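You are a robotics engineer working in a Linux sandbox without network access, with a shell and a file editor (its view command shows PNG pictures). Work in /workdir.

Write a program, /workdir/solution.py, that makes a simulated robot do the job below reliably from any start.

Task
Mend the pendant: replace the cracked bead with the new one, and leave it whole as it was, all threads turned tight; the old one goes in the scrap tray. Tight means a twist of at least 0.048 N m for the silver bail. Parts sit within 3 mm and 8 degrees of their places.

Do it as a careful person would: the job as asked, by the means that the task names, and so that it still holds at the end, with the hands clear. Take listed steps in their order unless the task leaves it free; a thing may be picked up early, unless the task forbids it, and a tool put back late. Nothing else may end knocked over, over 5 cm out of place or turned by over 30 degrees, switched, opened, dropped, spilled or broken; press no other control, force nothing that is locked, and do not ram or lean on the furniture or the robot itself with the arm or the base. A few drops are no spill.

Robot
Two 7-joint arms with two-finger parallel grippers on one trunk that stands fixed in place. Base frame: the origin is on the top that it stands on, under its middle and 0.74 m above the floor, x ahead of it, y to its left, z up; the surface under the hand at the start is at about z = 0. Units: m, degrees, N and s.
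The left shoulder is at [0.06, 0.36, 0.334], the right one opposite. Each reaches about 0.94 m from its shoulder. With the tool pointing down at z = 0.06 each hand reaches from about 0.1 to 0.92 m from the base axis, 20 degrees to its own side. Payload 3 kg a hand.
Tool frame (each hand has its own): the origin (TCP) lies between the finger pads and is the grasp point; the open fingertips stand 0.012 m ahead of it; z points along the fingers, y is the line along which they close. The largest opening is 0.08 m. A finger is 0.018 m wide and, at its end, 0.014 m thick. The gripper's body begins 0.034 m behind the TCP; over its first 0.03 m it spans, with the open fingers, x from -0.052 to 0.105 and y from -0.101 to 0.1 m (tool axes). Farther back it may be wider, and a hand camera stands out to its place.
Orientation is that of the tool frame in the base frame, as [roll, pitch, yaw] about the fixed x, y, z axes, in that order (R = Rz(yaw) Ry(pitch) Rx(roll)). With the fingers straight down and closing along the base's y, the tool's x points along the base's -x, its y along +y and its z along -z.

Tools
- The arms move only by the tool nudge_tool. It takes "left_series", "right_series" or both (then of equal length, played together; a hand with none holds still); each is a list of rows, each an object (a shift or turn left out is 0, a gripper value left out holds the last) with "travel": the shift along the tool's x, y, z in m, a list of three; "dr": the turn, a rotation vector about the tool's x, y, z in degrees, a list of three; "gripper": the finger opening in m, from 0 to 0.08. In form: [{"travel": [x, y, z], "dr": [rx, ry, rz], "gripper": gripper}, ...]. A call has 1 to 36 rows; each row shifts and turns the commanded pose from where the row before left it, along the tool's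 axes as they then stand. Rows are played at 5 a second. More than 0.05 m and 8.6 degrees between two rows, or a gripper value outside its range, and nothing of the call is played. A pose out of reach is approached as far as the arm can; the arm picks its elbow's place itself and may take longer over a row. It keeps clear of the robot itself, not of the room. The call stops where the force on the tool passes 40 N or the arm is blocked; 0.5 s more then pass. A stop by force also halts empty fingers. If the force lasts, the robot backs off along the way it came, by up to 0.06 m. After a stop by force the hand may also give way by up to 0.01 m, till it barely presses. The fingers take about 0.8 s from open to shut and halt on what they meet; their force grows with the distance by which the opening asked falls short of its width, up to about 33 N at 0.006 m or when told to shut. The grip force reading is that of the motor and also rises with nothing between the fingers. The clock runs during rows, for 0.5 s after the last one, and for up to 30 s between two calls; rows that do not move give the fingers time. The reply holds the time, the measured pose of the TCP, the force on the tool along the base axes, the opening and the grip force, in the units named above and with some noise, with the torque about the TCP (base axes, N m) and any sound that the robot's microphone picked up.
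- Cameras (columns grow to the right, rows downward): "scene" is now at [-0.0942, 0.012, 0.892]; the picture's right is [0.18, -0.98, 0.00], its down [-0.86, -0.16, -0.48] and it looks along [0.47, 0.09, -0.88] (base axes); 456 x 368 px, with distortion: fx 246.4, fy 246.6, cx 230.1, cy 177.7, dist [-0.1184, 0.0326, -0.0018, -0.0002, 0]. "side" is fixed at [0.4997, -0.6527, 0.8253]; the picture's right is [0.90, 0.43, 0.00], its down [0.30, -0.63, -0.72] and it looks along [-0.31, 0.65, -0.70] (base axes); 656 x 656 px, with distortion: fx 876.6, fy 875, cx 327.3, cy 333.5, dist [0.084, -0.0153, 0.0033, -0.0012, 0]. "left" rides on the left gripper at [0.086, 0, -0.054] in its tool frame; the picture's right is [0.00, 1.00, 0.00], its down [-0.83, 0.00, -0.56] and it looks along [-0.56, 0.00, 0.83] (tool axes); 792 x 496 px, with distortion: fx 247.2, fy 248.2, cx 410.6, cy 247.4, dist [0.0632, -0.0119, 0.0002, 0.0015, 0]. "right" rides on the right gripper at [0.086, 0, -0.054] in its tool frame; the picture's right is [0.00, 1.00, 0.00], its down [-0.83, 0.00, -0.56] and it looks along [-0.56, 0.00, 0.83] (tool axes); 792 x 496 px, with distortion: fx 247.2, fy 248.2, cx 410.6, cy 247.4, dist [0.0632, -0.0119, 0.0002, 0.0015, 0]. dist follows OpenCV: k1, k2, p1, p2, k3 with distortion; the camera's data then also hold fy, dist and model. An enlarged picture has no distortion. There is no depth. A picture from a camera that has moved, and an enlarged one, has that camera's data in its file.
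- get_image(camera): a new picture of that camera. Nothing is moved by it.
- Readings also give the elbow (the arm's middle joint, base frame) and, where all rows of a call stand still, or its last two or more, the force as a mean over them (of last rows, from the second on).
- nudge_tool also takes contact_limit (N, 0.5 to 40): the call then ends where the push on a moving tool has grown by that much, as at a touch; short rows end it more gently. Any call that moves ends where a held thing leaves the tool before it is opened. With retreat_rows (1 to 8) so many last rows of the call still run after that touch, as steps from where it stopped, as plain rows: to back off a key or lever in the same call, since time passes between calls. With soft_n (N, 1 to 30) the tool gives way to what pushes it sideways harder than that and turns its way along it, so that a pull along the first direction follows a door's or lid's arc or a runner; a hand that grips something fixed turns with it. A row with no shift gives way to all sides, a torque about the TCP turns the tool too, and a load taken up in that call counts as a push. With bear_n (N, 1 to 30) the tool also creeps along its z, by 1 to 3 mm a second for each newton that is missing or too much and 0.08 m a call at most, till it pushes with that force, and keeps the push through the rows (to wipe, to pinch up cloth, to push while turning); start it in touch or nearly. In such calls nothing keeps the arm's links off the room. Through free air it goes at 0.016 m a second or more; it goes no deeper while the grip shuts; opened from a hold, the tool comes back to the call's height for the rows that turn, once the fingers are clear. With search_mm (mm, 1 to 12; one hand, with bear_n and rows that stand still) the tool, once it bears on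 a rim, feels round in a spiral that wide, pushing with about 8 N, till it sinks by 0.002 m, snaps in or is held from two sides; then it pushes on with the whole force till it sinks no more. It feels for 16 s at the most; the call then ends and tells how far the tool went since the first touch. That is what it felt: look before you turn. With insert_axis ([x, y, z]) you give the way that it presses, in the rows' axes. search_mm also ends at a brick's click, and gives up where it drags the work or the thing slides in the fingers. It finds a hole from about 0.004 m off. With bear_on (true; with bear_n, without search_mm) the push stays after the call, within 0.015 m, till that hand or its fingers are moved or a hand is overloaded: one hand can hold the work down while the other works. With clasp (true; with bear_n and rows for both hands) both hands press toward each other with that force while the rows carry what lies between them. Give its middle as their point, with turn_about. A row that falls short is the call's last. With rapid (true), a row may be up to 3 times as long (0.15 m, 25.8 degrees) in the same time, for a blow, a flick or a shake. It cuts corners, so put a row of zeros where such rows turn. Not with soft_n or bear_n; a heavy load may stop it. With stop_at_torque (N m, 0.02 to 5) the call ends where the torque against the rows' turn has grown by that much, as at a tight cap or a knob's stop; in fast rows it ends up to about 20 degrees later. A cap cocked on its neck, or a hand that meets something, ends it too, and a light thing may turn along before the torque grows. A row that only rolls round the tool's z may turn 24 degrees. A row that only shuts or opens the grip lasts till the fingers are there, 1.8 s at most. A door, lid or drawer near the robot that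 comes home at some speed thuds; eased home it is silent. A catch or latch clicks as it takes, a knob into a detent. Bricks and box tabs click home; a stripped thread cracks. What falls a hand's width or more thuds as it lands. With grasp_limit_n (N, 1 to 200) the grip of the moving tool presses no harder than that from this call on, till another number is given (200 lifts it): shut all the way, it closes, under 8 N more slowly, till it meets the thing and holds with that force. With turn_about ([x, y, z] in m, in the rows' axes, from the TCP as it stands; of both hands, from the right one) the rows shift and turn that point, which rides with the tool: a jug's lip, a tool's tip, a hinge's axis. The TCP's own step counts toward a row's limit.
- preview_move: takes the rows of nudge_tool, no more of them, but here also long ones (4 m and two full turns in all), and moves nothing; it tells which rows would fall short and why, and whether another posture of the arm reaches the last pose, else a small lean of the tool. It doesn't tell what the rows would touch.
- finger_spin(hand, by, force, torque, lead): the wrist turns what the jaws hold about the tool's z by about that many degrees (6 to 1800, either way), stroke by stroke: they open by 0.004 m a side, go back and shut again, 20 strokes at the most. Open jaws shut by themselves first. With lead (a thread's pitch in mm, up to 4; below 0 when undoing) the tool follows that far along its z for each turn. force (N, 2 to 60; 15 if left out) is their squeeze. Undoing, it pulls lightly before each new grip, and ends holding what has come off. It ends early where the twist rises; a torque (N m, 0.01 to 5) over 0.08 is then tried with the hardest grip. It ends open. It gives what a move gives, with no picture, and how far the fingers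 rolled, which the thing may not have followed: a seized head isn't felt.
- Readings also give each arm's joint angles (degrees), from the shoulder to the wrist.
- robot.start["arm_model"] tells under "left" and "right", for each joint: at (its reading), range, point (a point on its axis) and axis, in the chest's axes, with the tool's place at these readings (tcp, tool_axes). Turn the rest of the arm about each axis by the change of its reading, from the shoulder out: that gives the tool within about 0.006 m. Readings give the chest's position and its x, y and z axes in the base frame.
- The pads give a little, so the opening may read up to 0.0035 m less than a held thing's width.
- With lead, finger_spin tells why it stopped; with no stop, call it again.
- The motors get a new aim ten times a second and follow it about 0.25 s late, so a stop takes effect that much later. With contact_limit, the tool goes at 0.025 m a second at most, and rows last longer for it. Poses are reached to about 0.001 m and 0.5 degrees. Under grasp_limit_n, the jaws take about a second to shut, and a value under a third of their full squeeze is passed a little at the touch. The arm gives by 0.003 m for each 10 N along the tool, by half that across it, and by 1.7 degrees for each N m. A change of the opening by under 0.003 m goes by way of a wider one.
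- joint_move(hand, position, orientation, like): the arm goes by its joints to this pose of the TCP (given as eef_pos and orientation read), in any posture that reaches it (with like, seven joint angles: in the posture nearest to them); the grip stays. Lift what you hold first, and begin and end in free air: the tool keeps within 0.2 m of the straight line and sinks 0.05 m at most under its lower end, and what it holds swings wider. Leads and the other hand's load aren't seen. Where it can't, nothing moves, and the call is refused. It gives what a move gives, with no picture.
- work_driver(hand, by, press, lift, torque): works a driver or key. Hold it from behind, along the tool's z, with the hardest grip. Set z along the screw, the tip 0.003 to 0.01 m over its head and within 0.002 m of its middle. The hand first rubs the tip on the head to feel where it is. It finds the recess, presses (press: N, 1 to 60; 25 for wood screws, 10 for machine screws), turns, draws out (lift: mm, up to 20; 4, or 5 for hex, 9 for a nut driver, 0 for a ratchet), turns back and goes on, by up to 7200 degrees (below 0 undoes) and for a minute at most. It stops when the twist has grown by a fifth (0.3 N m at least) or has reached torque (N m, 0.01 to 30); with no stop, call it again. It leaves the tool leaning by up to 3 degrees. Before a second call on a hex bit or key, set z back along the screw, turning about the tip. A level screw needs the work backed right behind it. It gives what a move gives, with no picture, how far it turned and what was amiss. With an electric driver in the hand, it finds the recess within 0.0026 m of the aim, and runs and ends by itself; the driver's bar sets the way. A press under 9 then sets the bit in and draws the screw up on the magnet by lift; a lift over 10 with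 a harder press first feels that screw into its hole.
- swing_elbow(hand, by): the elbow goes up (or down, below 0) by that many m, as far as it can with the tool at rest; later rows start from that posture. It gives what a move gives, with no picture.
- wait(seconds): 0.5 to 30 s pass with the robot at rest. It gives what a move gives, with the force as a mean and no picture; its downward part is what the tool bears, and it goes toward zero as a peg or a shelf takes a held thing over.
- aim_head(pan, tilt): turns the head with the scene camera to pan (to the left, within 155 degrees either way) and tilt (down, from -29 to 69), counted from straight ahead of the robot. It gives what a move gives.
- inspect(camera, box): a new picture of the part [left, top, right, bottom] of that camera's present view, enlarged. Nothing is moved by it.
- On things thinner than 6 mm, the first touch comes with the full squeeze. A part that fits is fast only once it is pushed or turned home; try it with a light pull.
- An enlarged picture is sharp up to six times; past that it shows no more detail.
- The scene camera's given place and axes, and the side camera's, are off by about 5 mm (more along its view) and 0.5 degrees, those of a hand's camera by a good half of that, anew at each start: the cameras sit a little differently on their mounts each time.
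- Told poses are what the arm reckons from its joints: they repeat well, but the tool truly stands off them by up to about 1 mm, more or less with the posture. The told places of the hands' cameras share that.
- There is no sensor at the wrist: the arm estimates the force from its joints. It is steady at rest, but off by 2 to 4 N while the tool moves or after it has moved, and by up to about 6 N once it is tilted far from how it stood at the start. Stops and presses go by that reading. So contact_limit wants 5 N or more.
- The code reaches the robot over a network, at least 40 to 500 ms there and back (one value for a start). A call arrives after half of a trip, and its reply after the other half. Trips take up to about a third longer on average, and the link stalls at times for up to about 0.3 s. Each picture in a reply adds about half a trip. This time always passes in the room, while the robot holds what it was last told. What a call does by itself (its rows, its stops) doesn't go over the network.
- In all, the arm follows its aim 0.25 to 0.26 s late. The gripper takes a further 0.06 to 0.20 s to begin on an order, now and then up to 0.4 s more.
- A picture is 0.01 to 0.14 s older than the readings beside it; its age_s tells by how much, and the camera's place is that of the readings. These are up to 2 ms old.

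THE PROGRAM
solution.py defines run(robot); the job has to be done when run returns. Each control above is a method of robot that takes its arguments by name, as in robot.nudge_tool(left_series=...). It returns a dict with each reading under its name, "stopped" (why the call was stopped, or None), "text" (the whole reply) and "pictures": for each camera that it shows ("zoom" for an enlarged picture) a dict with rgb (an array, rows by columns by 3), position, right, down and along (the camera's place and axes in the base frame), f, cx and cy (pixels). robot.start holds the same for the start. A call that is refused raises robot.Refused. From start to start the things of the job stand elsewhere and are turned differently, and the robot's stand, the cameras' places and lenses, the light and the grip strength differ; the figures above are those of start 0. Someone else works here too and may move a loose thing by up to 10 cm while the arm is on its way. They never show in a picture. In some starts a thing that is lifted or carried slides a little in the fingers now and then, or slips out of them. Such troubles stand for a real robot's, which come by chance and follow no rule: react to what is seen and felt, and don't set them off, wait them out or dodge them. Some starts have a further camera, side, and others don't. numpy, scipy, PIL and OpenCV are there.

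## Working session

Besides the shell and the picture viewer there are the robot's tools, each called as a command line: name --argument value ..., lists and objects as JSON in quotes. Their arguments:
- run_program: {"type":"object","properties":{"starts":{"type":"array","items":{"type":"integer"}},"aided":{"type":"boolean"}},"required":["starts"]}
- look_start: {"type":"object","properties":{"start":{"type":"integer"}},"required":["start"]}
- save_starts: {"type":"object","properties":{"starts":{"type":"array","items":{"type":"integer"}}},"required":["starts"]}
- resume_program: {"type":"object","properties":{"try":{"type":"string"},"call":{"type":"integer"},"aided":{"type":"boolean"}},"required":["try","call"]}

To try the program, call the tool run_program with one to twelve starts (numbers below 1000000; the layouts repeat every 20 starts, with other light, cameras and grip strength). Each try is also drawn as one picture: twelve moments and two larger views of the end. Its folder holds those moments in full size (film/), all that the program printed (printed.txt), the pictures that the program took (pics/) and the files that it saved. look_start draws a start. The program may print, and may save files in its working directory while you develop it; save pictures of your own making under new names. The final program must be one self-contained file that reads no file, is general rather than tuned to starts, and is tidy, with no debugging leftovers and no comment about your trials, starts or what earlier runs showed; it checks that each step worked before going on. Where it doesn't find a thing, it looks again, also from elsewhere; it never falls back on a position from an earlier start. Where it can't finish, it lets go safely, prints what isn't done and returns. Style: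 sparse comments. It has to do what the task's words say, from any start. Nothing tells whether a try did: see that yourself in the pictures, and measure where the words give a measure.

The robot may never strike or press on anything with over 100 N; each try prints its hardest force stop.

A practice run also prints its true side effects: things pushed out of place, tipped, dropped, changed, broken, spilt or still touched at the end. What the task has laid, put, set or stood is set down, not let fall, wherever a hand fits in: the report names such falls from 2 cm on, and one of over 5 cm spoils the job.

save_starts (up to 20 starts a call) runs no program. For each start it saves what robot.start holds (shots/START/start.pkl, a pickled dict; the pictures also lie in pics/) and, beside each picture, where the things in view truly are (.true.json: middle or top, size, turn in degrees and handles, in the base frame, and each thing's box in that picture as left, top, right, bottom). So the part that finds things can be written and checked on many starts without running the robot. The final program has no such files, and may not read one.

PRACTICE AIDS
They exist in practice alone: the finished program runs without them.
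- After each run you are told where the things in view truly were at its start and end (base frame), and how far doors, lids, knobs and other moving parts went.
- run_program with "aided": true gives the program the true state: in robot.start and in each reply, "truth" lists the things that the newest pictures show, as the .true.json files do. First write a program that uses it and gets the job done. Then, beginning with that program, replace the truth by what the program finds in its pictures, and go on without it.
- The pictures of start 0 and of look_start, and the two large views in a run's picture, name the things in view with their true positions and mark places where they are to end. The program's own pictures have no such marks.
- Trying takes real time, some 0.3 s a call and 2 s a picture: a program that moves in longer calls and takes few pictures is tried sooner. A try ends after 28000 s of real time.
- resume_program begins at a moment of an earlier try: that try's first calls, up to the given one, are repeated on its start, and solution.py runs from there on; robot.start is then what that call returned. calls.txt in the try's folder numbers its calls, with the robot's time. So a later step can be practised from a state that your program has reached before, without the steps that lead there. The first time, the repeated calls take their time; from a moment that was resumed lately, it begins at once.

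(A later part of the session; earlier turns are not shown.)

run_program --starts '[145,146,147,148,149,150,151,152,153,154,155,156]'

```text
start 145: the program ran to its end; ended at 573 s after 256 calls; force stops 0; side effects: none; picture: runs/048_start145/film.png
truly, at the start (base frame, m): white bead middle [0.21, -0.02, 0.065], turned -90.0 degrees; purple bead middle [0.21, -0.02, 0.076], turned -90.0 degrees; new bead middle [0.164, -0.212, 0.016], turned -7.0 degrees; amber bead middle [0.21, -0.02, 0.105], turned -90.0 degrees; black bead middle [0.21, -0.02, 0.117], turned -90.0 degrees; pink bead middle [0.21, -0.02, 0.128], turned -90.0 degrees; silver bail middle [0.21, -0.02, 0.145], turned -90.0 degrees; cracked bead middle [0.21, -0.02, 0.091], turned -90.0 degrees; scrap tray top [0.225, 0.12, 0.012], turned 90.0 degrees; pendant leaflet middle [0.496, -0.109, 0.133], turned -82.0 degrees; scrap tray middle [0.225, 0.12, 0.017], turned -90.0 degrees
truly, at the end (base frame, m): white bead middle [0.21, -0.019, 0.065], turned -90.0 degrees; purple bead middle [0.21, -0.019, 0.076], turned -90.0 degrees; new bead middle [0.209, -0.019, 0.091], turned 43.0 degrees; amber bead middle [0.21, -0.02, 0.105], turned -88.0 degrees; black bead middle [0.209, -0.019, 0.117], turned 180.0 degrees; pink bead middle [0.209, -0.019, 0.128], turned -87.0 degrees; silver bail middle [0.21, -0.019, 0.145], turned -91.0 degrees; cracked bead middle [0.231, 0.115, 0.02], turned -121.0 degrees; scrap tray top [0.225, 0.12, 0.012], turned 90.0 degrees; pendant leaflet middle [0.496, -0.109, 0.133], turned -82.0 degrees; scrap tray middle [0.225, 0.12, 0.017], turned -90.0 degrees; pendant vice middle [0.21, -0.019, 0.074], turned -90.0 degrees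; blue work board middle [0.19, -0.02, 0.004], turned -90.0 degrees; purple cloth middle [0.377, -0.474, 0.0], its own corners [[0.249, -0.343, 0.001], [0.244, -0.592, 0.001], [0.497, -0.599, 0.001], [0.501, -0.35, 0.002]], 100% lying open
The pendant is mended.

start 146: the program ran to its end; ended at 723 s after 303 calls; force stops 0; side effects: none; picture: runs/048_start146/film.png
truly, at the start (base frame, m): purple bead middle [0.21, 0.08, 0.076], turned -90.0 degrees; new bead middle [0.176, -0.133, 0.008], turned -124.0 degrees; amber bead middle [0.21, 0.08, 0.105], turned -90.0 degrees; black bead middle [0.21, 0.08, 0.117], turned -90.0 degrees; pink bead middle [0.21, 0.08, 0.128], turned -90.0 degrees; silver bail middle [0.21, 0.08, 0.145], turned -90.0 degrees; cracked bead middle [0.21, 0.08, 0.091], turned -90.0 degrees; scrap tray top [0.225, 0.22, 0.012], turned 90.0 degrees; pendant leaflet middle [0.512, 0.006, 0.133], turned -83.0 degrees; scrap tray middle [0.225, 0.22, 0.017], turned -90.0 degrees
truly, at the end (base frame, m): purple bead middle [0.21, 0.08, 0.076], turned -90.0 degrees; new bead middle [0.21, 0.08, 0.091], turned 39.0 degrees; amber bead middle [0.21, 0.081, 0.105], turned -93.0 degrees; black bead middle [0.21, 0.081, 0.117], turned -91.0 degrees; pink bead middle [0.21, 0.08, 0.128], turned -94.0 degrees; silver bail middle [0.21, 0.08, 0.145], turned -93.0 degrees; cracked bead middle [0.229, 0.22, 0.02], turned -109.0 degrees; scrap tray top [0.225, 0.22, 0.012], turned 90.0 degrees; pendant leaflet middle [0.512, 0.006, 0.133], turned -83.0 degrees; pendant vice middle [0.21, 0.08, 0.074], turned -90.0 degrees; blue work board middle [0.19, 0.08, 0.004], turned -90.0 degrees
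The pendant is mended.

start 147: the program ran to its end; ended at 558 s after 235 calls; force stops 0; side effects: none; picture: runs/048_start147/film.png
truly, at the start (base frame, m): white bead middle [0.21, -0.02, 0.065], turned -90.0 degrees; purple bead middle [0.21, -0.02, 0.076], turned -90.0 degrees; new bead middle [0.127, -0.083, 0.016], turned 21.0 degrees; amber bead middle [0.21, -0.02, 0.105], turned -90.0 degrees; black bead middle [0.21, -0.02, 0.117], turned -90.0 degrees; pink bead middle [0.21, -0.02, 0.128], turned -90.0 degrees; silver bail middle [0.21, -0.02, 0.145], turned -90.0 degrees; cracked bead middle [0.21, -0.02, 0.091], turned -90.0 degrees; scrap tray top [0.294, -0.126, 0.011], turned 97.0 degrees; pendant leaflet middle [0.509, 0.084, 0.133], turned -107.0 degrees; purple cloth middle [0.377, -0.474, 0.0], its own corners [[0.249, -0.343, 0.001], [0.244, -0.592, 0.001], [0.497, -0.599, 0.001], [0.501, -0.35, 0.002]], 100% lying open
truly, at the end (base frame, m): white bead middle [0.21, -0.02, 0.065], turned -90.0 degrees; purple bead middle [0.21, -0.02, 0.076], turned -90.0 degrees; new bead middle [0.21, -0.02, 0.091], turned 5.0 degrees; amber bead middle [0.21, -0.02, 0.105], turned -87.0 degrees; black bead middle [0.21, -0.02, 0.117], turned -88.0 degrees; pink bead middle [0.21, -0.02, 0.128], turned -88.0 degrees; silver bail middle [0.21, -0.02, 0.145], turned -93.0 degrees; cracked bead middle [0.305, -0.13, 0.018], turned -101.0 degrees; scrap tray top [0.295, -0.126, 0.011], turned 97.0 degrees; pendant leaflet middle [0.509, 0.084, 0.133], turned -107.0 degrees; pendant vice middle [0.21, -0.02, 0.074], turned -90.0 degrees; scrap tray middle [0.296, -0.126, 0.016], turned -83.0 degrees; blue work board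 middle [0.19, -0.02, 0.004], turned -90.0 degrees; purple cloth middle [0.377, -0.474, 0.0], its own corners [[0.249, -0.343, 0.001], [0.244, -0.592, 0.001], [0.497, -0.599, 0.001], [0.501, -0.35, 0.002]], 100% lying open
The pendant is mended.

start 148: the program ran to its end; ended at 572 s after 236 calls; force stops 0; side effects: none; picture: runs/048_start148/film.png
truly, at the start (base frame, m): new bead middle [0.282, -0.036, 0.016], turned 92.0 degrees; amber bead middle [0.21, 0.08, 0.105], turned -90.0 degrees; black bead middle [0.21, 0.08, 0.117], turned -90.0 degrees; pink bead middle [0.21, 0.08, 0.128], turned -90.0 degrees; silver bail middle [0.21, 0.08, 0.145], turned -90.0 degrees; cracked bead middle [0.21, 0.08, 0.091], turned -90.0 degrees; scrap tray top [0.225, 0.22, 0.012], turned 90.0 degrees; pendant leaflet middle [0.479, 0.083, 0.133], turned -107.0 degrees; scrap tray middle [0.225, 0.22, 0.017], turned -90.0 degrees
truly, at the end (base frame, m): purple bead middle [0.21, 0.08, 0.076], turned -90.0 degrees; new bead middle [0.21, 0.08, 0.091], turned 88.0 degrees; amber bead middle [0.21, 0.08, 0.105], turned -92.0 degrees; black bead middle [0.21, 0.08, 0.117], turned -174.0 degrees; pink bead middle [0.21, 0.08, 0.128], turned -92.0 degrees; silver bail middle [0.21, 0.08, 0.145], turned 89.0 degrees; cracked bead middle [0.227, 0.219, 0.02], turned -107.0 degrees; scrap tray top [0.225, 0.22, 0.012], turned 90.0 degrees; pendant leaflet middle [0.479, 0.083, 0.133], turned -107.0 degrees; pendant vice middle [0.21, 0.08, 0.074], turned -90.0 degrees; blue work board middle [0.19, 0.08, 0.004], turned -90.0 degrees
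The pendant is mended.

start 149: the program ran to its end; ended at 557 s after 234 calls; force stops 0; side effects: none; picture: runs/048_start149/film.png
truly, at the start (base frame, m): white bead middle [0.21, -0.02, 0.065], turned -90.0 degrees; purple bead middle [0.21, -0.02, 0.076], turned -90.0 degrees; new bead middle [0.319, -0.193, 0.008], turned -164.0 degrees; amber bead middle [0.21, -0.02, 0.105], turned -90.0 degrees; black bead middle [0.21, -0.02, 0.117], turned -90.0 degrees; pink bead middle [0.21, -0.02, 0.128], turned -90.0 degrees; silver bail middle [0.21, -0.02, 0.145], turned -90.0 degrees; cracked bead middle [0.21, -0.02, 0.091], turned -90.0 degrees; scrap tray top [0.225, 0.12, 0.012], turned 90.0 degrees; pendant leaflet middle [0.513, -0.017, 0.133], turned -87.0 degrees; purple cloth middle [0.377, -0.474, 0.0], its own corners [[0.249, -0.343, 0.001], [0.244, -0.592, 0.001], [0.497, -0.599, 0.001], [0.501, -0.35, 0.002]], 100% lying open; scrap tray middle [0.225, 0.12, 0.017], turned -90.0 degrees
truly, at the end (base frame, m): white bead middle [0.208, -0.02, 0.065], turned -92.0 degrees; purple bead middle [0.208, -0.02, 0.076], turned -92.0 degrees; new bead middle [0.208, -0.02, 0.091], turned -169.0 degrees; amber bead middle [0.208, -0.02, 0.105], turned -95.0 degrees; black bead middle [0.208, -0.02, 0.117], turned -94.0 degrees; pink bead middle [0.208, -0.02, 0.128], turned -94.0 degrees; silver bail middle [0.208, -0.02, 0.145], turned -93.0 degrees; cracked bead middle [0.23, 0.126, 0.02], turned -59.0 degrees; scrap tray top [0.225, 0.12, 0.012], turned 90.0 degrees; pendant leaflet middle [0.513, -0.017, 0.133], turned -87.0 degrees; pendant vice middle [0.208, -0.02, 0.074], turned -92.0 degrees; blue work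 board middle [0.19, -0.02, 0.004], turned -90.0 degrees; scrap tray middle [0.225, 0.12, 0.017], turned -90.0 degrees
The pendant is mended.

start 150: the program ran to its end; ended at 630 s after 264 calls; force stops 0; side effects: none; picture: runs/048_start150/film.png
truly, at the start (base frame, m): purple bead middle [0.21, 0.08, 0.076], turned -90.0 degrees; new bead middle [0.149, -0.115, 0.016], turned 45.0 degrees; amber bead middle [0.21, 0.08, 0.105], turned -90.0 degrees; black bead middle [0.21, 0.08, 0.117], turned -90.0 degrees; pink bead middle [0.21, 0.08, 0.128], turned -90.0 degrees; silver bail middle [0.21, 0.08, 0.145], turned -90.0 degrees; cracked bead middle [0.21, 0.08, 0.091], turned -90.0 degrees; scrap tray top [0.225, 0.22, 0.012], turned 90.0 degrees; pendant leaflet middle [0.495, 0.21, 0.133], turned -100.0 degrees
truly, at the end (base frame, m): purple bead middle [0.21, 0.08, 0.076], turned -90.0 degrees; new bead middle [0.21, 0.081, 0.091], turned -22.0 degrees; amber bead middle [0.21, 0.08, 0.105], turned 113.0 degrees; black bead middle [0.21, 0.081, 0.117], turned -91.0 degrees; pink bead middle [0.21, 0.08, 0.128], turned -93.0 degrees; silver bail middle [0.21, 0.08, 0.145], turned -95.0 degrees; cracked bead middle [0.229, 0.22, 0.02], turned -108.0 degrees; scrap tray top [0.225, 0.22, 0.012], turned 90.0 degrees; pendant leaflet middle [0.495, 0.21, 0.133], turned -100.0 degrees; pendant vice middle [0.21, 0.08, 0.074], turned -90.0 degrees; blue work board middle [0.19, 0.08, 0.004], turned -90.0 degrees
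The pendant is mended.

start 151: the program ran to its end; ended at 590 s after 233 calls; force stops 0; side effects: none; picture: runs/048_start151/film.png
truly, at the start (base frame, m): white bead middle [0.21, -0.02, 0.065], turned -90.0 degrees; purple bead middle [0.21, -0.02, 0.076], turned -90.0 degrees; new bead middle [0.304, -0.109, 0.008], turned 65.0 degrees; amber bead middle [0.21, -0.02, 0.105], turned -90.0 degrees; black bead middle [0.21, -0.02, 0.117], turned -90.0 degrees; pink bead middle [0.21, -0.02, 0.128], turned -90.0 degrees; silver bail middle [0.21, -0.02, 0.145], turned -90.0 degrees; cracked bead middle [0.21, -0.02, 0.091], turned -90.0 degrees; scrap tray top [0.225, 0.12, 0.012], turned 90.0 degrees; pendant leaflet middle [0.482, -0.026, 0.133], turned -103.0 degrees
truly, at the end (base frame, m): white bead middle [0.21, -0.02, 0.065], turned -91.0 degrees; purple bead middle [0.21, -0.02, 0.076], turned -91.0 degrees; new bead middle [0.21, -0.02, 0.091], turned 79.0 degrees; amber bead middle [0.211, -0.02, 0.105], turned -96.0 degrees; black bead middle [0.21, -0.02, 0.117], turned -93.0 degrees; pink bead middle [0.211, -0.02, 0.128], turned -93.0 degrees; silver bail middle [0.21, -0.02, 0.145], turned -92.0 degrees; cracked bead middle [0.23, 0.126, 0.02], turned -59.0 degrees; scrap tray top [0.225, 0.12, 0.012], turned 90.0 degrees; pendant leaflet middle [0.482, -0.026, 0.133], turned -103.0 degrees; pendant vice middle [0.21, -0.02, 0.074], turned -91.0 degrees; blue work board middle [0.19, -0.02, 0.004], turned -90.0 degrees; scrap tray middle [0.225, 0.12, 0.017], turned -90.0 degrees
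The pendant is mended.

start 152: the program ran to its end; ended at 562 s after 233 calls; force stops 0; side effects: none; picture: runs/048_start152/film.png
truly, at the start (base frame, m): white bead middle [0.21, -0.02, 0.065], turned -90.0 degrees; purple bead middle [0.21, -0.02, 0.076], turned -90.0 degrees; new bead middle [0.286, -0.004, 0.016], turned -77.0 degrees; amber bead middle [0.21, -0.02, 0.105], turned -90.0 degrees; black bead middle [0.21, -0.02, 0.117], turned -90.0 degrees; pink bead middle [0.21, -0.02, 0.128], turned -90.0 degrees; silver bail middle [0.21, -0.02, 0.145], turned -90.0 degrees; cracked bead middle [0.21, -0.02, 0.091], turned -90.0 degrees; scrap tray top [0.225, 0.12, 0.012], turned 90.0 degrees; pendant leaflet middle [0.504, -0.013, 0.133], turned -74.0 degrees
truly, at the end (base frame, m): white bead middle [0.211, -0.02, 0.065], turned -91.0 degrees; purple bead middle [0.211, -0.02, 0.076], turned -91.0 degrees; new bead middle [0.211, -0.02, 0.091], turned -106.0 degrees; amber bead middle [0.211, -0.02, 0.105], turned -93.0 degrees; black bead middle [0.211, -0.02, 0.117], turned -30.0 degrees; pink bead middle [0.211, -0.02, 0.128], turned -98.0 degrees; silver bail middle [0.211, -0.02, 0.145], turned -91.0 degrees; cracked bead middle [0.231, 0.127, 0.02], turned -59.0 degrees; scrap tray top [0.225, 0.12, 0.012], turned 90.0 degrees; pendant leaflet middle [0.504, -0.013, 0.133], turned -74.0 degrees; pendant vice middle [0.211, -0.02, 0.074], turned -91.0 degrees; blue work board middle [0.19, -0.02, 0.004], turned -90.0 degrees; scrap tray middle [0.225, 0.12, 0.017], turned -90.0 degrees
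The pendant is mended.

start 153: the program ran to its end; ended at 600 s after 236 calls; force stops 0; side effects: none; picture: runs/048_start153/film.png
truly, at the start (base frame, m): white bead middle [0.21, -0.07, 0.065], turned -90.0 degrees; purple bead middle [0.21, -0.07, 0.076], turned -90.0 degrees; new bead middle [0.288, -0.056, 0.016], turned 30.0 degrees; amber bead middle [0.21, -0.07, 0.105], turned -90.0 degrees; black bead middle [0.21, -0.07, 0.117], turned -90.0 degrees; pink bead middle [0.21, -0.07, 0.128], turned -90.0 degrees; silver bail middle [0.21, -0.07, 0.145], turned -90.0 degrees; cracked bead middle [0.21, -0.07, 0.091], turned -90.0 degrees; scrap tray top [0.221, -0.249, 0.012], turned 7.0 degrees; pendant leaflet middle [0.519, -0.076, 0.133], turned -102.0 degrees; purple cloth middle [0.377, -0.523, 0.0], its own corners [[0.249, -0.393, 0.001], [0.245, -0.642, 0.001], [0.497, -0.649, 0.001], [0.501, -0.4, 0.002]], 100% lying open
truly, at the end (base frame, m): white bead middle [0.211, -0.07, 0.065], turned -92.0 degrees; purple bead middle [0.211, -0.07, 0.076], turned -92.0 degrees; new bead middle [0.211, -0.07, 0.091], turned 36.0 degrees; amber bead middle [0.21, -0.07, 0.105], turned -90.0 degrees; black bead middle [0.21, -0.069, 0.117], turned -90.0 degrees; pink bead middle [0.21, -0.07, 0.128], turned -91.0 degrees; silver bail middle [0.211, -0.07, 0.145], turned -95.0 degrees; cracked bead middle [0.224, -0.249, 0.02], turned -66.0 degrees; scrap tray top [0.221, -0.249, 0.012], turned 7.0 degrees; pendant leaflet middle [0.519, -0.076, 0.133], turned -102.0 degrees; pendant vice middle [0.211, -0.07, 0.074], turned -92.0 degrees; blue work board middle [0.19, -0.07, 0.004], turned -90.0 degrees
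The pendant is mended.

start 154: the program ran to its end; ended at 605 s after 242 calls; force stops 0; side effects: none; picture: runs/048_start154/film.png
truly, at the start (base frame, m): white bead middle [0.21, -0.02, 0.065], turned -90.0 degrees; purple bead middle [0.21, -0.02, 0.076], turned -90.0 degrees; new bead middle [0.256, -0.116, 0.016], turned -45.0 degrees; amber bead middle [0.21, -0.02, 0.105], turned -90.0 degrees; black bead middle [0.21, -0.02, 0.117], turned -90.0 degrees; pink bead middle [0.21, -0.02, 0.128], turned -90.0 degrees; silver bail middle [0.21, -0.02, 0.145], turned -90.0 degrees; cracked bead middle [0.21, -0.02, 0.091], turned -90.0 degrees; scrap tray top [0.225, 0.12, 0.012], turned 90.0 degrees; pendant leaflet middle [0.501, -0.007, 0.133], turned -108.0 degrees
truly, at the end (base frame, m): white bead middle [0.21, -0.02, 0.065], turned -91.0 degrees; purple bead middle [0.21, -0.02, 0.076], turned -91.0 degrees; new bead middle [0.21, -0.02, 0.091], turned -95.0 degrees; amber bead middle [0.21, -0.02, 0.105], turned 12.0 degrees; black bead middle [0.21, -0.02, 0.117], turned -27.0 degrees; pink bead middle [0.21, -0.02, 0.128], turned -91.0 degrees; silver bail middle [0.21, -0.02, 0.145], turned -93.0 degrees; cracked bead middle [0.231, 0.121, 0.02], turned -104.0 degrees; scrap tray top [0.225, 0.12, 0.012], turned 90.0 degrees; pendant leaflet middle [0.501, -0.007, 0.133], turned -108.0 degrees; pendant vice middle [0.21, -0.02, 0.074], turned -91.0 degrees; blue work board middle [0.19, -0.02, 0.004], turned -90.0 degrees; scrap tray middle [0.225, 0.12, 0.017], turned -90.0 degrees
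The pendant is mended.

start 155: the program ran to its end; ended at 602 s after 245 calls; force stops 0; side effects: none; picture: runs/048_start155/film.png
truly, at the start (base frame, m): white bead middle [0.21, 0.08, 0.065], turned -90.0 degrees; purple bead middle [0.21, 0.08, 0.076], turned -90.0 degrees; new bead middle [0.287, 0.076, 0.016], turned -164.0 degrees; amber bead middle [0.21, 0.08, 0.105], turned -90.0 degrees; black bead middle [0.21, 0.08, 0.117], turned -90.0 degrees; pink bead middle [0.21, 0.08, 0.128], turned -90.0 degrees; silver bail middle [0.21, 0.08, 0.145], turned -90.0 degrees; cracked bead middle [0.21, 0.08, 0.091], turned -90.0 degrees; scrap tray top [0.202, -0.075, 0.012], turned -53.0 degrees; pendant leaflet middle [0.507, 0.078, 0.133], turned -99.0 degrees
truly, at the end (base frame, m): white bead middle [0.21, 0.08, 0.065], turned -90.0 degrees; purple bead middle [0.21, 0.08, 0.076], turned -90.0 degrees; new bead middle [0.211, 0.08, 0.091], turned 179.0 degrees; amber bead middle [0.21, 0.08, 0.105], turned -137.0 degrees; black bead middle [0.21, 0.08, 0.117], turned -97.0 degrees; pink bead middle [0.21, 0.08, 0.128], turned -92.0 degrees; silver bail middle [0.21, 0.08, 0.145], turned 89.0 degrees; cracked bead middle [0.209, -0.073, 0.02], turned -74.0 degrees; scrap tray top [0.202, -0.075, 0.012], turned -53.0 degrees; pendant leaflet middle [0.507, 0.078, 0.133], turned -99.0 degrees; scrap tray middle [0.202, -0.075, 0.017], turned 127.0 degrees; pendant vice middle [0.21, 0.08, 0.074], turned -90.0 degrees; blue work board middle [0.19, 0.08, 0.004], turned -90.0 degrees
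The pendant is mended.

start 156: the program ran to its end; ended at 687 s after 253 calls; force stops 0; side effects: none; picture: runs/048_start156/film.png
truly, at the start (base frame, m): white bead middle [0.21, -0.02, 0.065], turned -90.0 degrees; purple bead middle [0.21, -0.02, 0.076], turned -90.0 degrees; new bead middle [0.123, -0.039, 0.016], turned -178.0 degrees; amber bead middle [0.21, -0.02, 0.105], turned -90.0 degrees; black bead middle [0.21, -0.02, 0.117], turned -90.0 degrees; pink bead middle [0.21, -0.02, 0.128], turned -90.0 degrees; silver bail middle [0.21, -0.02, 0.145], turned -90.0 degrees; cracked bead middle [0.21, -0.02, 0.091], turned -90.0 degrees; scrap tray top [0.225, 0.12, 0.012], turned 90.0 degrees; pendant leaflet middle [0.512, -0.034, 0.133], turned -82.0 degrees
truly, at the end (base frame, m): white bead middle [0.211, -0.02, 0.065], turned -90.0 degrees; purple bead middle [0.211, -0.02, 0.076], turned -90.0 degrees; new bead middle [0.211, -0.02, 0.091], turned 89.0 degrees; amber bead middle [0.21, -0.02, 0.105], turned -22.0 degrees; black bead middle [0.21, -0.02, 0.117], turned -93.0 degrees; pink bead middle [0.21, -0.02, 0.128], turned -91.0 degrees; silver bail middle [0.21, -0.02, 0.145], turned -91.0 degrees; cracked bead middle [0.231, 0.125, 0.02], turned -66.0 degrees; scrap tray top [0.225, 0.12, 0.012], turned 90.0 degrees; pendant leaflet middle [0.512, -0.034, 0.133], turned -82.0 degrees; pendant vice middle [0.21, -0.02, 0.074], turned -90.0 degrees; blue work board middle [0.19, -0.02, 0.004], turned -90.0 degrees; scrap tray middle [0.225, 0.12, 0.017], turned -90.0 degrees
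The pendant is mended.
```

```bash
cd /workdir; cmp solution.py dev/sol_final2.py && echo same; for f in runs/048*/calls.txt; do echo $f $(grep -c finger_spin $f); done; ls runs/048_start146/pics | tail -4
```

```text
same
runs/048_start145/calls.txt 4
runs/048_start146/calls.txt 4
runs/048_start147/calls.txt 4
runs/048_start148/calls.txt 4
runs/048_start149/calls.txt 4
runs/048_start150/calls.txt 4
runs/048_start151/calls.txt 4
runs/048_start152/calls.txt 4
runs/048_start153/calls.txt 4
runs/048_start154/calls.txt 4
runs/048_start155/calls.txt 4
runs/048_start156/calls.txt 4
330_zoom.json
330_zoom.png
333_right.json
333_right.png
```

run_program --starts '[157,158,159,160,161,162,163,164,166,167,170,173]'

```text
start 157: the program ran to its end; ended at 540 s after 228 calls; force stops 0; side effects: none; picture: runs/049_start157/film.png
truly, at the start (base frame, m): white bead middle [0.21, -0.02, 0.065], turned -90.0 degrees; purple bead middle [0.21, -0.02, 0.076], turned -90.0 degrees; new bead middle [0.217, -0.101, 0.016], turned 100.0 degrees; amber bead middle [0.21, -0.02, 0.105], turned -90.0 degrees; black bead middle [0.21, -0.02, 0.117], turned -90.0 degrees; pink bead middle [0.21, -0.02, 0.128], turned -90.0 degrees; silver bail middle [0.21, -0.02, 0.145], turned -90.0 degrees; cracked bead middle [0.21, -0.02, 0.091], turned -90.0 degrees; scrap tray top [0.225, 0.12, 0.012], turned 90.0 degrees; pendant leaflet middle [0.5, 0.007, 0.133], turned -76.0 degrees
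truly, at the end (base frame, m): white bead middle [0.209, -0.019, 0.065], turned -92.0 degrees; purple bead middle [0.209, -0.019, 0.076], turned -92.0 degrees; new bead middle [0.209, -0.019, 0.091], turned 126.0 degrees; amber bead middle [0.209, -0.019, 0.105], turned -89.0 degrees; black bead middle [0.209, -0.019, 0.117], turned -87.0 degrees; pink bead middle [0.209, -0.019, 0.128], turned -91.0 degrees; silver bail middle [0.209, -0.019, 0.145], turned -92.0 degrees; cracked bead middle [0.232, 0.115, 0.02], turned -119.0 degrees; scrap tray top [0.225, 0.12, 0.012], turned 90.0 degrees; pendant leaflet middle [0.5, 0.007, 0.133], turned -76.0 degrees; scrap tray middle [0.225, 0.12, 0.017], turned -90.0 degrees; pendant vice middle [0.209, -0.019, 0.074], turned -92.0 degrees; blue work board middle [0.19, -0.02, 0.004], turned -90.0 degrees; purple cloth middle [0.377, -0.473, 0.0], its own corners [[0.249, -0.343, 0.001], [0.245, -0.592, 0.001], [0.497, -0.599, 0.001], [0.501, -0.35, 0.002]], 100% lying open
The pendant is mended.

start 158: the program ran to its end; ended at 564 s after 234 calls; force stops 0; side effects: none; picture: runs/049_start158/film.png
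truly, at the start (base frame, m): white bead middle [0.21, -0.02, 0.065], turned -90.0 degrees; purple bead middle [0.21, -0.02, 0.076], turned -90.0 degrees; new bead middle [0.253, -0.167, 0.016], turned -152.0 degrees; amber bead middle [0.21, -0.02, 0.105], turned -90.0 degrees; black bead middle [0.21, -0.02, 0.117], turned -90.0 degrees; pink bead middle [0.21, -0.02, 0.128], turned -90.0 degrees; silver bail middle [0.21, -0.02, 0.145], turned -90.0 degrees; cracked bead middle [0.21, -0.02, 0.091], turned -90.0 degrees; scrap tray top [0.225, 0.12, 0.012], turned 90.0 degrees; pendant leaflet middle [0.481, 0.06, 0.133], turned -81.0 degrees; purple cloth middle [0.377, -0.473, 0.0], its own corners [[0.249, -0.343, 0.001], [0.245, -0.592, 0.001], [0.497, -0.599, 0.001], [0.501, -0.35, 0.002]], 100% lying open
truly, at the end (base frame, m): white bead middle [0.211, -0.019, 0.065], turned -90.0 degrees; purple bead middle [0.211, -0.019, 0.076], turned -90.0 degrees; new bead middle [0.211, -0.02, 0.091], turned -150.0 degrees; amber bead middle [0.21, -0.019, 0.105], turned -89.0 degrees; black bead middle [0.211, -0.019, 0.117], turned -89.0 degrees; pink bead middle [0.211, -0.019, 0.128], turned -89.0 degrees; silver bail middle [0.211, -0.019, 0.145], turned -92.0 degrees; cracked bead middle [0.232, 0.116, 0.02], turned -119.0 degrees; scrap tray top [0.225, 0.12, 0.012], turned 90.0 degrees; pendant leaflet middle [0.481, 0.06, 0.133], turned -81.0 degrees; scrap tray middle [0.225, 0.12, 0.017], turned -90.0 degrees; pendant vice middle [0.211, -0.019, 0.074], turned -90.0 degrees; blue work board middle [0.19, -0.02, 0.004], turned -90.0 degrees; purple cloth middle [0.377, -0.473, 0.0], its own corners [[0.249, -0.343, 0.001], [0.245, -0.592, 0.001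], [0.497, -0.599, 0.001], [0.501, -0.35, 0.002]], 100% lying open
The pendant is mended.

start 159: the program ran to its end; ended at 626 s after 255 calls; force stops 0; side effects: none; picture: runs/049_start159/film.png
truly, at the start (base frame, m): purple bead middle [0.21, 0.08, 0.076], turned -90.0 degrees; new bead middle [0.203, -0.112, 0.016], turned -21.0 degrees; amber bead middle [0.21, 0.08, 0.105], turned -90.0 degrees; black bead middle [0.21, 0.08, 0.117], turned -90.0 degrees; pink bead middle [0.21, 0.08, 0.128], turned -90.0 degrees; silver bail middle [0.21, 0.08, 0.145], turned -90.0 degrees; cracked bead middle [0.21, 0.08, 0.091], turned -90.0 degrees; scrap tray top [0.225, 0.22, 0.012], turned 90.0 degrees; pendant leaflet middle [0.487, 0.131, 0.133], turned -76.0 degrees
truly, at the end (base frame, m): purple bead middle [0.21, 0.08, 0.076], turned -90.0 degrees; new bead middle [0.21, 0.08, 0.091], turned -66.0 degrees; amber bead middle [0.211, 0.08, 0.105], turned -91.0 degrees; black bead middle [0.21, 0.08, 0.117], turned -91.0 degrees; pink bead middle [0.21, 0.08, 0.128], turned -97.0 degrees; silver bail middle [0.21, 0.08, 0.145], turned -93.0 degrees; cracked bead middle [0.228, 0.22, 0.02], turned -109.0 degrees; scrap tray top [0.225, 0.221, 0.012], turned 90.0 degrees; pendant leaflet middle [0.487, 0.131, 0.133], turned -76.0 degrees; pendant vice middle [0.21, 0.08, 0.074], turned -90.0 degrees; blue work board middle [0.19, 0.08, 0.004], turned -90.0 degrees
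The pendant is mended.

start 160: the program ran to its end; ended at 615 s after 238 calls; force stops 0; side effects: none; picture: runs/049_start160/film.png
truly, at the start (base frame, m): white bead middle [0.21, -0.02, 0.065], turned -90.0 degrees; purple bead middle [0.21, -0.02, 0.076], turned -90.0 degrees; new bead middle [0.169, -0.175, 0.016], turned 171.0 degrees; amber bead middle [0.21, -0.02, 0.105], turned -90.0 degrees; black bead middle [0.21, -0.02, 0.117], turned -90.0 degrees; pink bead middle [0.21, -0.02, 0.128], turned -90.0 degrees; silver bail middle [0.21, -0.02, 0.145], turned -90.0 degrees; cracked bead middle [0.21, -0.02, 0.091], turned -90.0 degrees; scrap tray top [0.225, 0.12, 0.012], turned 90.0 degrees; pendant leaflet middle [0.507, -0.018, 0.133], turned -88.0 degrees; purple cloth middle [0.377, -0.473, 0.0], its own corners [[0.249, -0.343, 0.001], [0.245, -0.592, 0.001], [0.497, -0.599, 0.001], [0.501, -0.35, 0.002]], 100% lying open
truly, at the end (base frame, m): white bead middle [0.21, -0.02, 0.065], turned -90.0 degrees; purple bead middle [0.21, -0.02, 0.076], turned -90.0 degrees; new bead middle [0.21, -0.019, 0.091], turned 174.0 degrees; amber bead middle [0.21, -0.02, 0.105], turned -88.0 degrees; black bead middle [0.21, -0.02, 0.117], turned -158.0 degrees; pink bead middle [0.21, -0.019, 0.128], turned -64.0 degrees; silver bail middle [0.21, -0.02, 0.145], turned -92.0 degrees; cracked bead middle [0.229, 0.12, 0.02], turned -75.0 degrees; scrap tray top [0.225, 0.12, 0.012], turned 90.0 degrees; pendant leaflet middle [0.507, -0.018, 0.133], turned -88.0 degrees; scrap tray middle [0.225, 0.12, 0.017], turned -90.0 degrees; pendant vice middle [0.21, -0.02, 0.074], turned -90.0 degrees; blue work board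 middle [0.19, -0.02, 0.004], turned -90.0 degrees; purple cloth middle [0.377, -0.473, 0.0], its own corners [[0.249, -0.343, 0.001], [0.245, -0.592, 0.001], [0.497, -0.599, 0.001], [0.501, -0.35, 0.002]], 100% lying open
The pendant is mended.

start 161: the program ran to its end; ended at 569 s after 242 calls; force stops 0; side effects: none; picture: runs/049_start161/film.png
truly, at the start (base frame, m): white bead middle [0.21, 0.08, 0.065], turned -90.0 degrees; purple bead middle [0.21, 0.08, 0.076], turned -90.0 degrees; new bead middle [0.313, 0.039, 0.008], turned -154.0 degrees; amber bead middle [0.21, 0.08, 0.105], turned -90.0 degrees; black bead middle [0.21, 0.08, 0.117], turned -90.0 degrees; pink bead middle [0.21, 0.08, 0.128], turned -90.0 degrees; silver bail middle [0.21, 0.08, 0.145], turned -90.0 degrees; cracked bead middle [0.21, 0.08, 0.091], turned -90.0 degrees; scrap tray top [0.225, 0.22, 0.012], turned 90.0 degrees; pendant leaflet middle [0.492, 0.013, 0.133], turned -95.0 degrees
truly, at the end (base frame, m): white bead middle [0.211, 0.08, 0.065], turned -90.0 degrees; purple bead middle [0.211, 0.08, 0.076], turned -90.0 degrees; new bead middle [0.211, 0.08, 0.091], turned -153.0 degrees; amber bead middle [0.211, 0.08, 0.105], turned -93.0 degrees; black bead middle [0.211, 0.081, 0.117], turned -93.0 degrees; pink bead middle [0.211, 0.08, 0.128], turned -93.0 degrees; silver bail middle [0.211, 0.08, 0.145], turned -91.0 degrees; cracked bead middle [0.229, 0.22, 0.02], turned -109.0 degrees; scrap tray top [0.225, 0.22, 0.012], turned 90.0 degrees; pendant leaflet middle [0.492, 0.013, 0.133], turned -95.0 degrees; pendant vice middle [0.211, 0.08, 0.074], turned -90.0 degrees; blue work board middle [0.19, 0.08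, 0.004], turned -90.0 degrees
The pendant is mended.

start 162: the program ran to its end; ended at 565 s after 232 calls; force stops 0; side effects: none; picture: runs/049_start162/film.png
truly, at the start (base frame, m): white bead middle [0.21, -0.07, 0.065], turned -90.0 degrees; purple bead middle [0.21, -0.07, 0.076], turned -90.0 degrees; new bead middle [0.243, -0.232, 0.016], turned 60.0 degrees; amber bead middle [0.21, -0.07, 0.105], turned -90.0 degrees; black bead middle [0.21, -0.07, 0.117], turned -90.0 degrees; pink bead middle [0.21, -0.07, 0.128], turned -90.0 degrees; silver bail middle [0.21, -0.07, 0.145], turned -90.0 degrees; cracked bead middle [0.21, -0.07, 0.091], turned -90.0 degrees; scrap tray top [0.225, 0.07, 0.012], turned 90.0 degrees; pendant leaflet middle [0.495, 0.064, 0.133], turned -91.0 degrees; purple cloth middle [0.377, -0.523, 0.0], its own corners [[0.249, -0.393, 0.001], [0.245, -0.642, 0.001], [0.497, -0.649, 0.001], [0.501, -0.4, 0.002]], 100% lying open
truly, at the end (base frame, m): white bead middle [0.21, -0.07, 0.065], turned -90.0 degrees; purple bead middle [0.21, -0.07, 0.076], turned -90.0 degrees; new bead middle [0.21, -0.07, 0.091], turned 56.0 degrees; amber bead middle [0.209, -0.07, 0.105], turned -88.0 degrees; black bead middle [0.209, -0.07, 0.117], turned -89.0 degrees; pink bead middle [0.209, -0.07, 0.128], turned -89.0 degrees; silver bail middle [0.21, -0.07, 0.145], turned -93.0 degrees; cracked bead middle [0.23, 0.064, 0.02], turned -118.0 degrees; scrap tray top [0.225, 0.07, 0.012], turned 90.0 degrees; pendant leaflet middle [0.495, 0.064, 0.133], turned -91.0 degrees; scrap tray middle [0.225, 0.07, 0.017], turned -90.0 degrees; pendant vice middle [0.21, -0.07, 0.074], turned -90.0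 degrees; blue work board middle [0.19, -0.07, 0.004], turned -90.0 degrees
The pendant is mended.

start 163: the program ran to its end; ended at 558 s after 232 calls; force stops 0; side effects: none; picture: runs/049_start163/film.png
truly, at the start (base frame, m): white bead middle [0.21, -0.02, 0.065], turned -90.0 degrees; purple bead middle [0.21, -0.02, 0.076], turned -90.0 degrees; new bead middle [0.124, -0.068, 0.016], turned 159.0 degrees; amber bead middle [0.21, -0.02, 0.105], turned -90.0 degrees; black bead middle [0.21, -0.02, 0.117], turned -90.0 degrees; pink bead middle [0.21, -0.02, 0.128], turned -90.0 degrees; silver bail middle [0.21, -0.02, 0.145], turned -90.0 degrees; cracked bead middle [0.21, -0.02, 0.091], turned -90.0 degrees; scrap tray top [0.225, 0.12, 0.012], turned 90.0 degrees; pendant leaflet middle [0.506, -0.036, 0.133], turned -71.0 degrees; purple cloth middle [0.377, -0.474, 0.0], its own corners [[0.249, -0.343, 0.001], [0.244, -0.592, 0.001], [0.497, -0.599, 0.001], [0.501, -0.35, 0.002]], 100% lying open
truly, at the end (base frame, m): white bead middle [0.21, -0.02, 0.065], turned -90.0 degrees; purple bead middle [0.21, -0.02, 0.076], turned -90.0 degrees; new bead middle [0.21, -0.02, 0.091], turned -37.0 degrees; amber bead middle [0.21, -0.021, 0.105], turned -86.0 degrees; black bead middle [0.21, -0.02, 0.117], turned -88.0 degrees; pink bead middle [0.21, -0.02, 0.128], turned -87.0 degrees; silver bail middle [0.21, -0.02, 0.145], turned -93.0 degrees; cracked bead middle [0.229, 0.116, 0.02], turned -120.0 degrees; scrap tray top [0.225, 0.12, 0.012], turned 90.0 degrees; pendant leaflet middle [0.506, -0.036, 0.133], turned -71.0 degrees; scrap tray middle [0.225, 0.12, 0.017], turned -90.0 degrees; pendant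 vice middle [0.21, -0.02, 0.074], turned -90.0 degrees; blue work board middle [0.19, -0.02, 0.004], turned -90.0 degrees; purple cloth middle [0.377, -0.474, 0.0], its own corners [[0.249, -0.343, 0.001], [0.244, -0.592, 0.001], [0.497, -0.599, 0.001], [0.501, -0.35, 0.002]], 100% lying open
The pendant is mended.

start 164: the program ran to its end; ended at 660 s after 246 calls; force stops 0; side effects: none; picture: runs/049_start164/film.png
truly, at the start (base frame, m): white bead middle [0.21, -0.02, 0.065], turned -90.0 degrees; purple bead middle [0.21, -0.02, 0.076], turned -90.0 degrees; new bead middle [0.113, -0.012, 0.016], turned 137.0 degrees; amber bead middle [0.21, -0.02, 0.105], turned -90.0 degrees; black bead middle [0.21, -0.02, 0.117], turned -90.0 degrees; pink bead middle [0.21, -0.02, 0.128], turned -90.0 degrees; silver bail middle [0.21, -0.02, 0.145], turned -90.0 degrees; cracked bead middle [0.21, -0.02, 0.091], turned -90.0 degrees; scrap tray top [0.298, -0.145, 0.011], turned 102.0 degrees; pendant leaflet middle [0.512, -0.021, 0.133], turned -80.0 degrees; purple cloth middle [0.377, -0.474, 0.0], its own corners [[0.249, -0.343, 0.001], [0.244, -0.592, 0.001], [0.497, -0.599, 0.001], [0.501, -0.35, 0.002]], 100% lying open; scrap tray middle [0.298, -0.145, 0.016], turned -78.0 degrees
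truly, at the end (base frame, m): white bead middle [0.211, -0.02, 0.065], turned -90.0 degrees; purple bead middle [0.211, -0.02, 0.076], turned -90.0 degrees; new bead middle [0.211, -0.02, 0.091], turned -152.0 degrees; amber bead middle [0.211, -0.019, 0.105], turned -88.0 degrees; black bead middle [0.211, -0.019, 0.117], turned -87.0 degrees; pink bead middle [0.211, -0.02, 0.128], turned -87.0 degrees; silver bail middle [0.211, -0.02, 0.145], turned -93.0 degrees; cracked bead middle [0.31, -0.15, 0.017], turned -113.0 degrees; scrap tray top [0.299, -0.145, 0.011], turned 101.0 degrees; pendant leaflet middle [0.512, -0.021, 0.133], turned -80.0 degrees; pendant vice middle [0.211, -0.02, 0.074], turned -90.0 degrees; scrap tray middle [0.3, -0.145, 0.016], turned -79.0 degrees; blue work board middle [0.19, -0.02, 0.004], turned -90.0 degrees; purple cloth middle [0.377, -0.474, 0.0], its own corners [[0.249, -0.343, 0.001], [0.244, -0.592, 0.001], [0.497, -0.599, 0.001], [0.501, -0.35, 0.002]], 100% lying open
The pendant is mended.

start 166: the program ran to its end; ended at 674 s after 254 calls; force stops 0; side effects: none; picture: runs/049_start166/film.png
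truly, at the start (base frame, m): white bead middle [0.21, 0.08, 0.065], turned -90.0 degrees; purple bead middle [0.21, 0.08, 0.076], turned -90.0 degrees; new bead middle [0.176, -0.133, 0.008], turned -124.0 degrees; amber bead middle [0.21, 0.08, 0.105], turned -90.0 degrees; black bead middle [0.21, 0.08, 0.117], turned -90.0 degrees; pink bead middle [0.21, 0.08, 0.128], turned -90.0 degrees; silver bail middle [0.21, 0.08, 0.145], turned -90.0 degrees; cracked bead middle [0.21, 0.08, 0.091], turned -90.0 degrees; scrap tray top [0.225, 0.22, 0.012], turned 90.0 degrees; pendant leaflet middle [0.512, 0.006, 0.133], turned -83.0 degrees
truly, at the end (base frame, m): white bead middle [0.21, 0.08, 0.065], turned -90.0 degrees; purple bead middle [0.21, 0.08, 0.076], turned -90.0 degrees; new bead middle [0.21, 0.08, 0.091], turned 144.0 degrees; amber bead middle [0.21, 0.081, 0.105], turned -93.0 degrees; black bead middle [0.21, 0.081, 0.117], turned -98.0 degrees; pink bead middle [0.21, 0.081, 0.128], turned -94.0 degrees; silver bail middle [0.21, 0.08, 0.145], turned 90.0 degrees; cracked bead middle [0.229, 0.221, 0.02], turned -107.0 degrees; scrap tray top [0.225, 0.22, 0.012], turned 90.0 degrees; pendant leaflet middle [0.512, 0.006, 0.133], turned -83.0 degrees; pendant vice middle [0.21, 0.08, 0.074], turned -90.0 degrees; blue work board middle [0.19, 0.08, 0.004], turned -90.0 degrees
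The pendant is mended.

start 167: the program ran to its end; ended at 562 s after 242 calls; force stops 0; side effects: none; picture: runs/049_start167/film.png
truly, at the start (base frame, m): white bead middle [0.21, -0.02, 0.065], turned -90.0 degrees; purple bead middle [0.21, -0.02, 0.076], turned -90.0 degrees; new bead middle [0.127, -0.083, 0.016], turned 21.0 degrees; amber bead middle [0.21, -0.02, 0.105], turned -90.0 degrees; black bead middle [0.21, -0.02, 0.117], turned -90.0 degrees; pink bead middle [0.21, -0.02, 0.128], turned -90.0 degrees; silver bail middle [0.21, -0.02, 0.145], turned -90.0 degrees; cracked bead middle [0.21, -0.02, 0.091], turned -90.0 degrees; scrap tray top [0.294, -0.126, 0.011], turned 97.0 degrees; pendant leaflet middle [0.509, 0.084, 0.133], turned -107.0 degrees; purple cloth middle [0.377, -0.474, 0.0], its own corners [[0.249, -0.343, 0.001], [0.244, -0.592, 0.001], [0.497, -0.599, 0.001], [0.501, -0.35, 0.002]], 100% lying open
truly, at the end (base frame, m): white bead middle [0.21, -0.02, 0.065], turned -91.0 degrees; purple bead middle [0.21, -0.02, 0.076], turned -91.0 degrees; new bead middle [0.209, -0.02, 0.091], turned 18.0 degrees; amber bead middle [0.21, -0.02, 0.105], turned -159.0 degrees; black bead middle [0.21, -0.02, 0.117], turned -90.0 degrees; pink bead middle [0.21, -0.02, 0.128], turned -80.0 degrees; silver bail middle [0.209, -0.02, 0.145], turned -94.0 degrees; cracked bead middle [0.306, -0.132, 0.017], turned -109.0 degrees; scrap tray top [0.295, -0.126, 0.011], turned 97.0 degrees; pendant leaflet middle [0.509, 0.084, 0.133], turned -107.0 degrees; pendant vice middle [0.209, -0.02, 0.074], turned -91.0 degrees; scrap tray middle [0.296, -0.126, 0.016], turned -83.0 degrees; blue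 work board middle [0.19, -0.02, 0.004], turned -90.0 degrees; purple cloth middle [0.377, -0.474, 0.0], its own corners [[0.249, -0.343, 0.001], [0.244, -0.592, 0.001], [0.497, -0.599, 0.001], [0.501, -0.35, 0.002]], 100% lying open
amber bead: the left hand stopped in row 7 (left hand): the held thing left the tool; the commanded pose is now the measured one
The pendant is mended.

start 170: the program ran to its end; ended at 605 s after 255 calls; force stops 0; side effects: none; picture: runs/049_start170/film.png
truly, at the start (base frame, m): purple bead middle [0.21, 0.08, 0.076], turned -90.0 degrees; new bead middle [0.149, -0.115, 0.016], turned 45.0 degrees; amber bead middle [0.21, 0.08, 0.105], turned -90.0 degrees; black bead middle [0.21, 0.08, 0.117], turned -90.0 degrees; pink bead middle [0.21, 0.08, 0.128], turned -90.0 degrees; silver bail middle [0.21, 0.08, 0.145], turned -90.0 degrees; cracked bead middle [0.21, 0.08, 0.091], turned -90.0 degrees; scrap tray top [0.225, 0.22, 0.012], turned 90.0 degrees; pendant leaflet middle [0.495, 0.21, 0.133], turned -100.0 degrees; pendant vice middle [0.21, 0.08, 0.074], turned -90.0 degrees; blue work board middle [0.19, 0.08, 0.004], turned -90.0 degrees
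truly, at the end (base frame, m): purple bead middle [0.21, 0.08, 0.076], turned -91.0 degrees; new bead middle [0.21, 0.08, 0.091], turned -50.0 degrees; amber bead middle [0.21, 0.08, 0.105], turned -93.0 degrees; black bead middle [0.21, 0.08, 0.117], turned -97.0 degrees; pink bead middle [0.21, 0.08, 0.128], turned -93.0 degrees; silver bail middle [0.21, 0.08, 0.145], turned 89.0 degrees; cracked bead middle [0.228, 0.22, 0.02], turned -107.0 degrees; scrap tray top [0.225, 0.22, 0.012], turned 90.0 degrees; pendant leaflet middle [0.495, 0.21, 0.133], turned -100.0 degrees; pendant vice middle [0.21, 0.08, 0.074], turned -91.0 degrees; blue work board middle [0.19, 0.08, 0.004], turned -90.0 degrees
The pendant is mended.

start 173: the program ran to its end; ended at 559 s after 238 calls; force stops 0; side effects: none; picture: runs/049_start173/film.png
truly, at the start (base frame, m): new bead middle [0.288, -0.056, 0.016], turned 30.0 degrees; amber bead middle [0.21, -0.07, 0.105], turned -90.0 degrees; black bead middle [0.21, -0.07, 0.117], turned -90.0 degrees; silver bail middle [0.21, -0.07, 0.145], turned -90.0 degrees; cracked bead middle [0.21, -0.07, 0.091], turned -90.0 degrees; scrap tray top [0.221, -0.249, 0.012], turned 7.0 degrees; pendant leaflet middle [0.519, -0.076, 0.133], turned -102.0 degrees; purple cloth middle [0.377, -0.524, 0.0], its own corners [[0.249, -0.393, 0.001], [0.244, -0.642, 0.001], [0.497, -0.649, 0.001], [0.501, -0.4, 0.002]], 100% lying open
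truly, at the end (base frame, m): purple bead middle [0.21, -0.07, 0.076], turned -91.0 degrees; new bead middle [0.211, -0.07, 0.091], turned 50.0 degrees; amber bead middle [0.21, -0.07, 0.105], turned -88.0 degrees; black bead middle [0.21, -0.07, 0.117], turned -50.0 degrees; pink bead middle [0.21, -0.07, 0.128], turned -90.0 degrees; silver bail middle [0.21, -0.07, 0.145], turned -94.0 degrees; cracked bead middle [0.223, -0.249, 0.02], turned -65.0 degrees; scrap tray top [0.221, -0.249, 0.012], turned 7.0 degrees; pendant leaflet middle [0.519, -0.076, 0.133], turned -102.0 degrees; pendant vice middle [0.21, -0.07, 0.074], turned -91.0 degrees; blue work board middle [0.19, -0.07, 0.004], turned -90.0 degrees
The pendant is mended.
```

```bash
cd /workdir && cmp solution.py dev/sol_final2.py && echo same && python -m py_compile solution.py && echo compiles && wc -l solution.py && grep -nE "open\(|np\.load|pickle|imread|imwrite|truth" solution.py | head
```

```text
same
compiles
1222 solution.py
```

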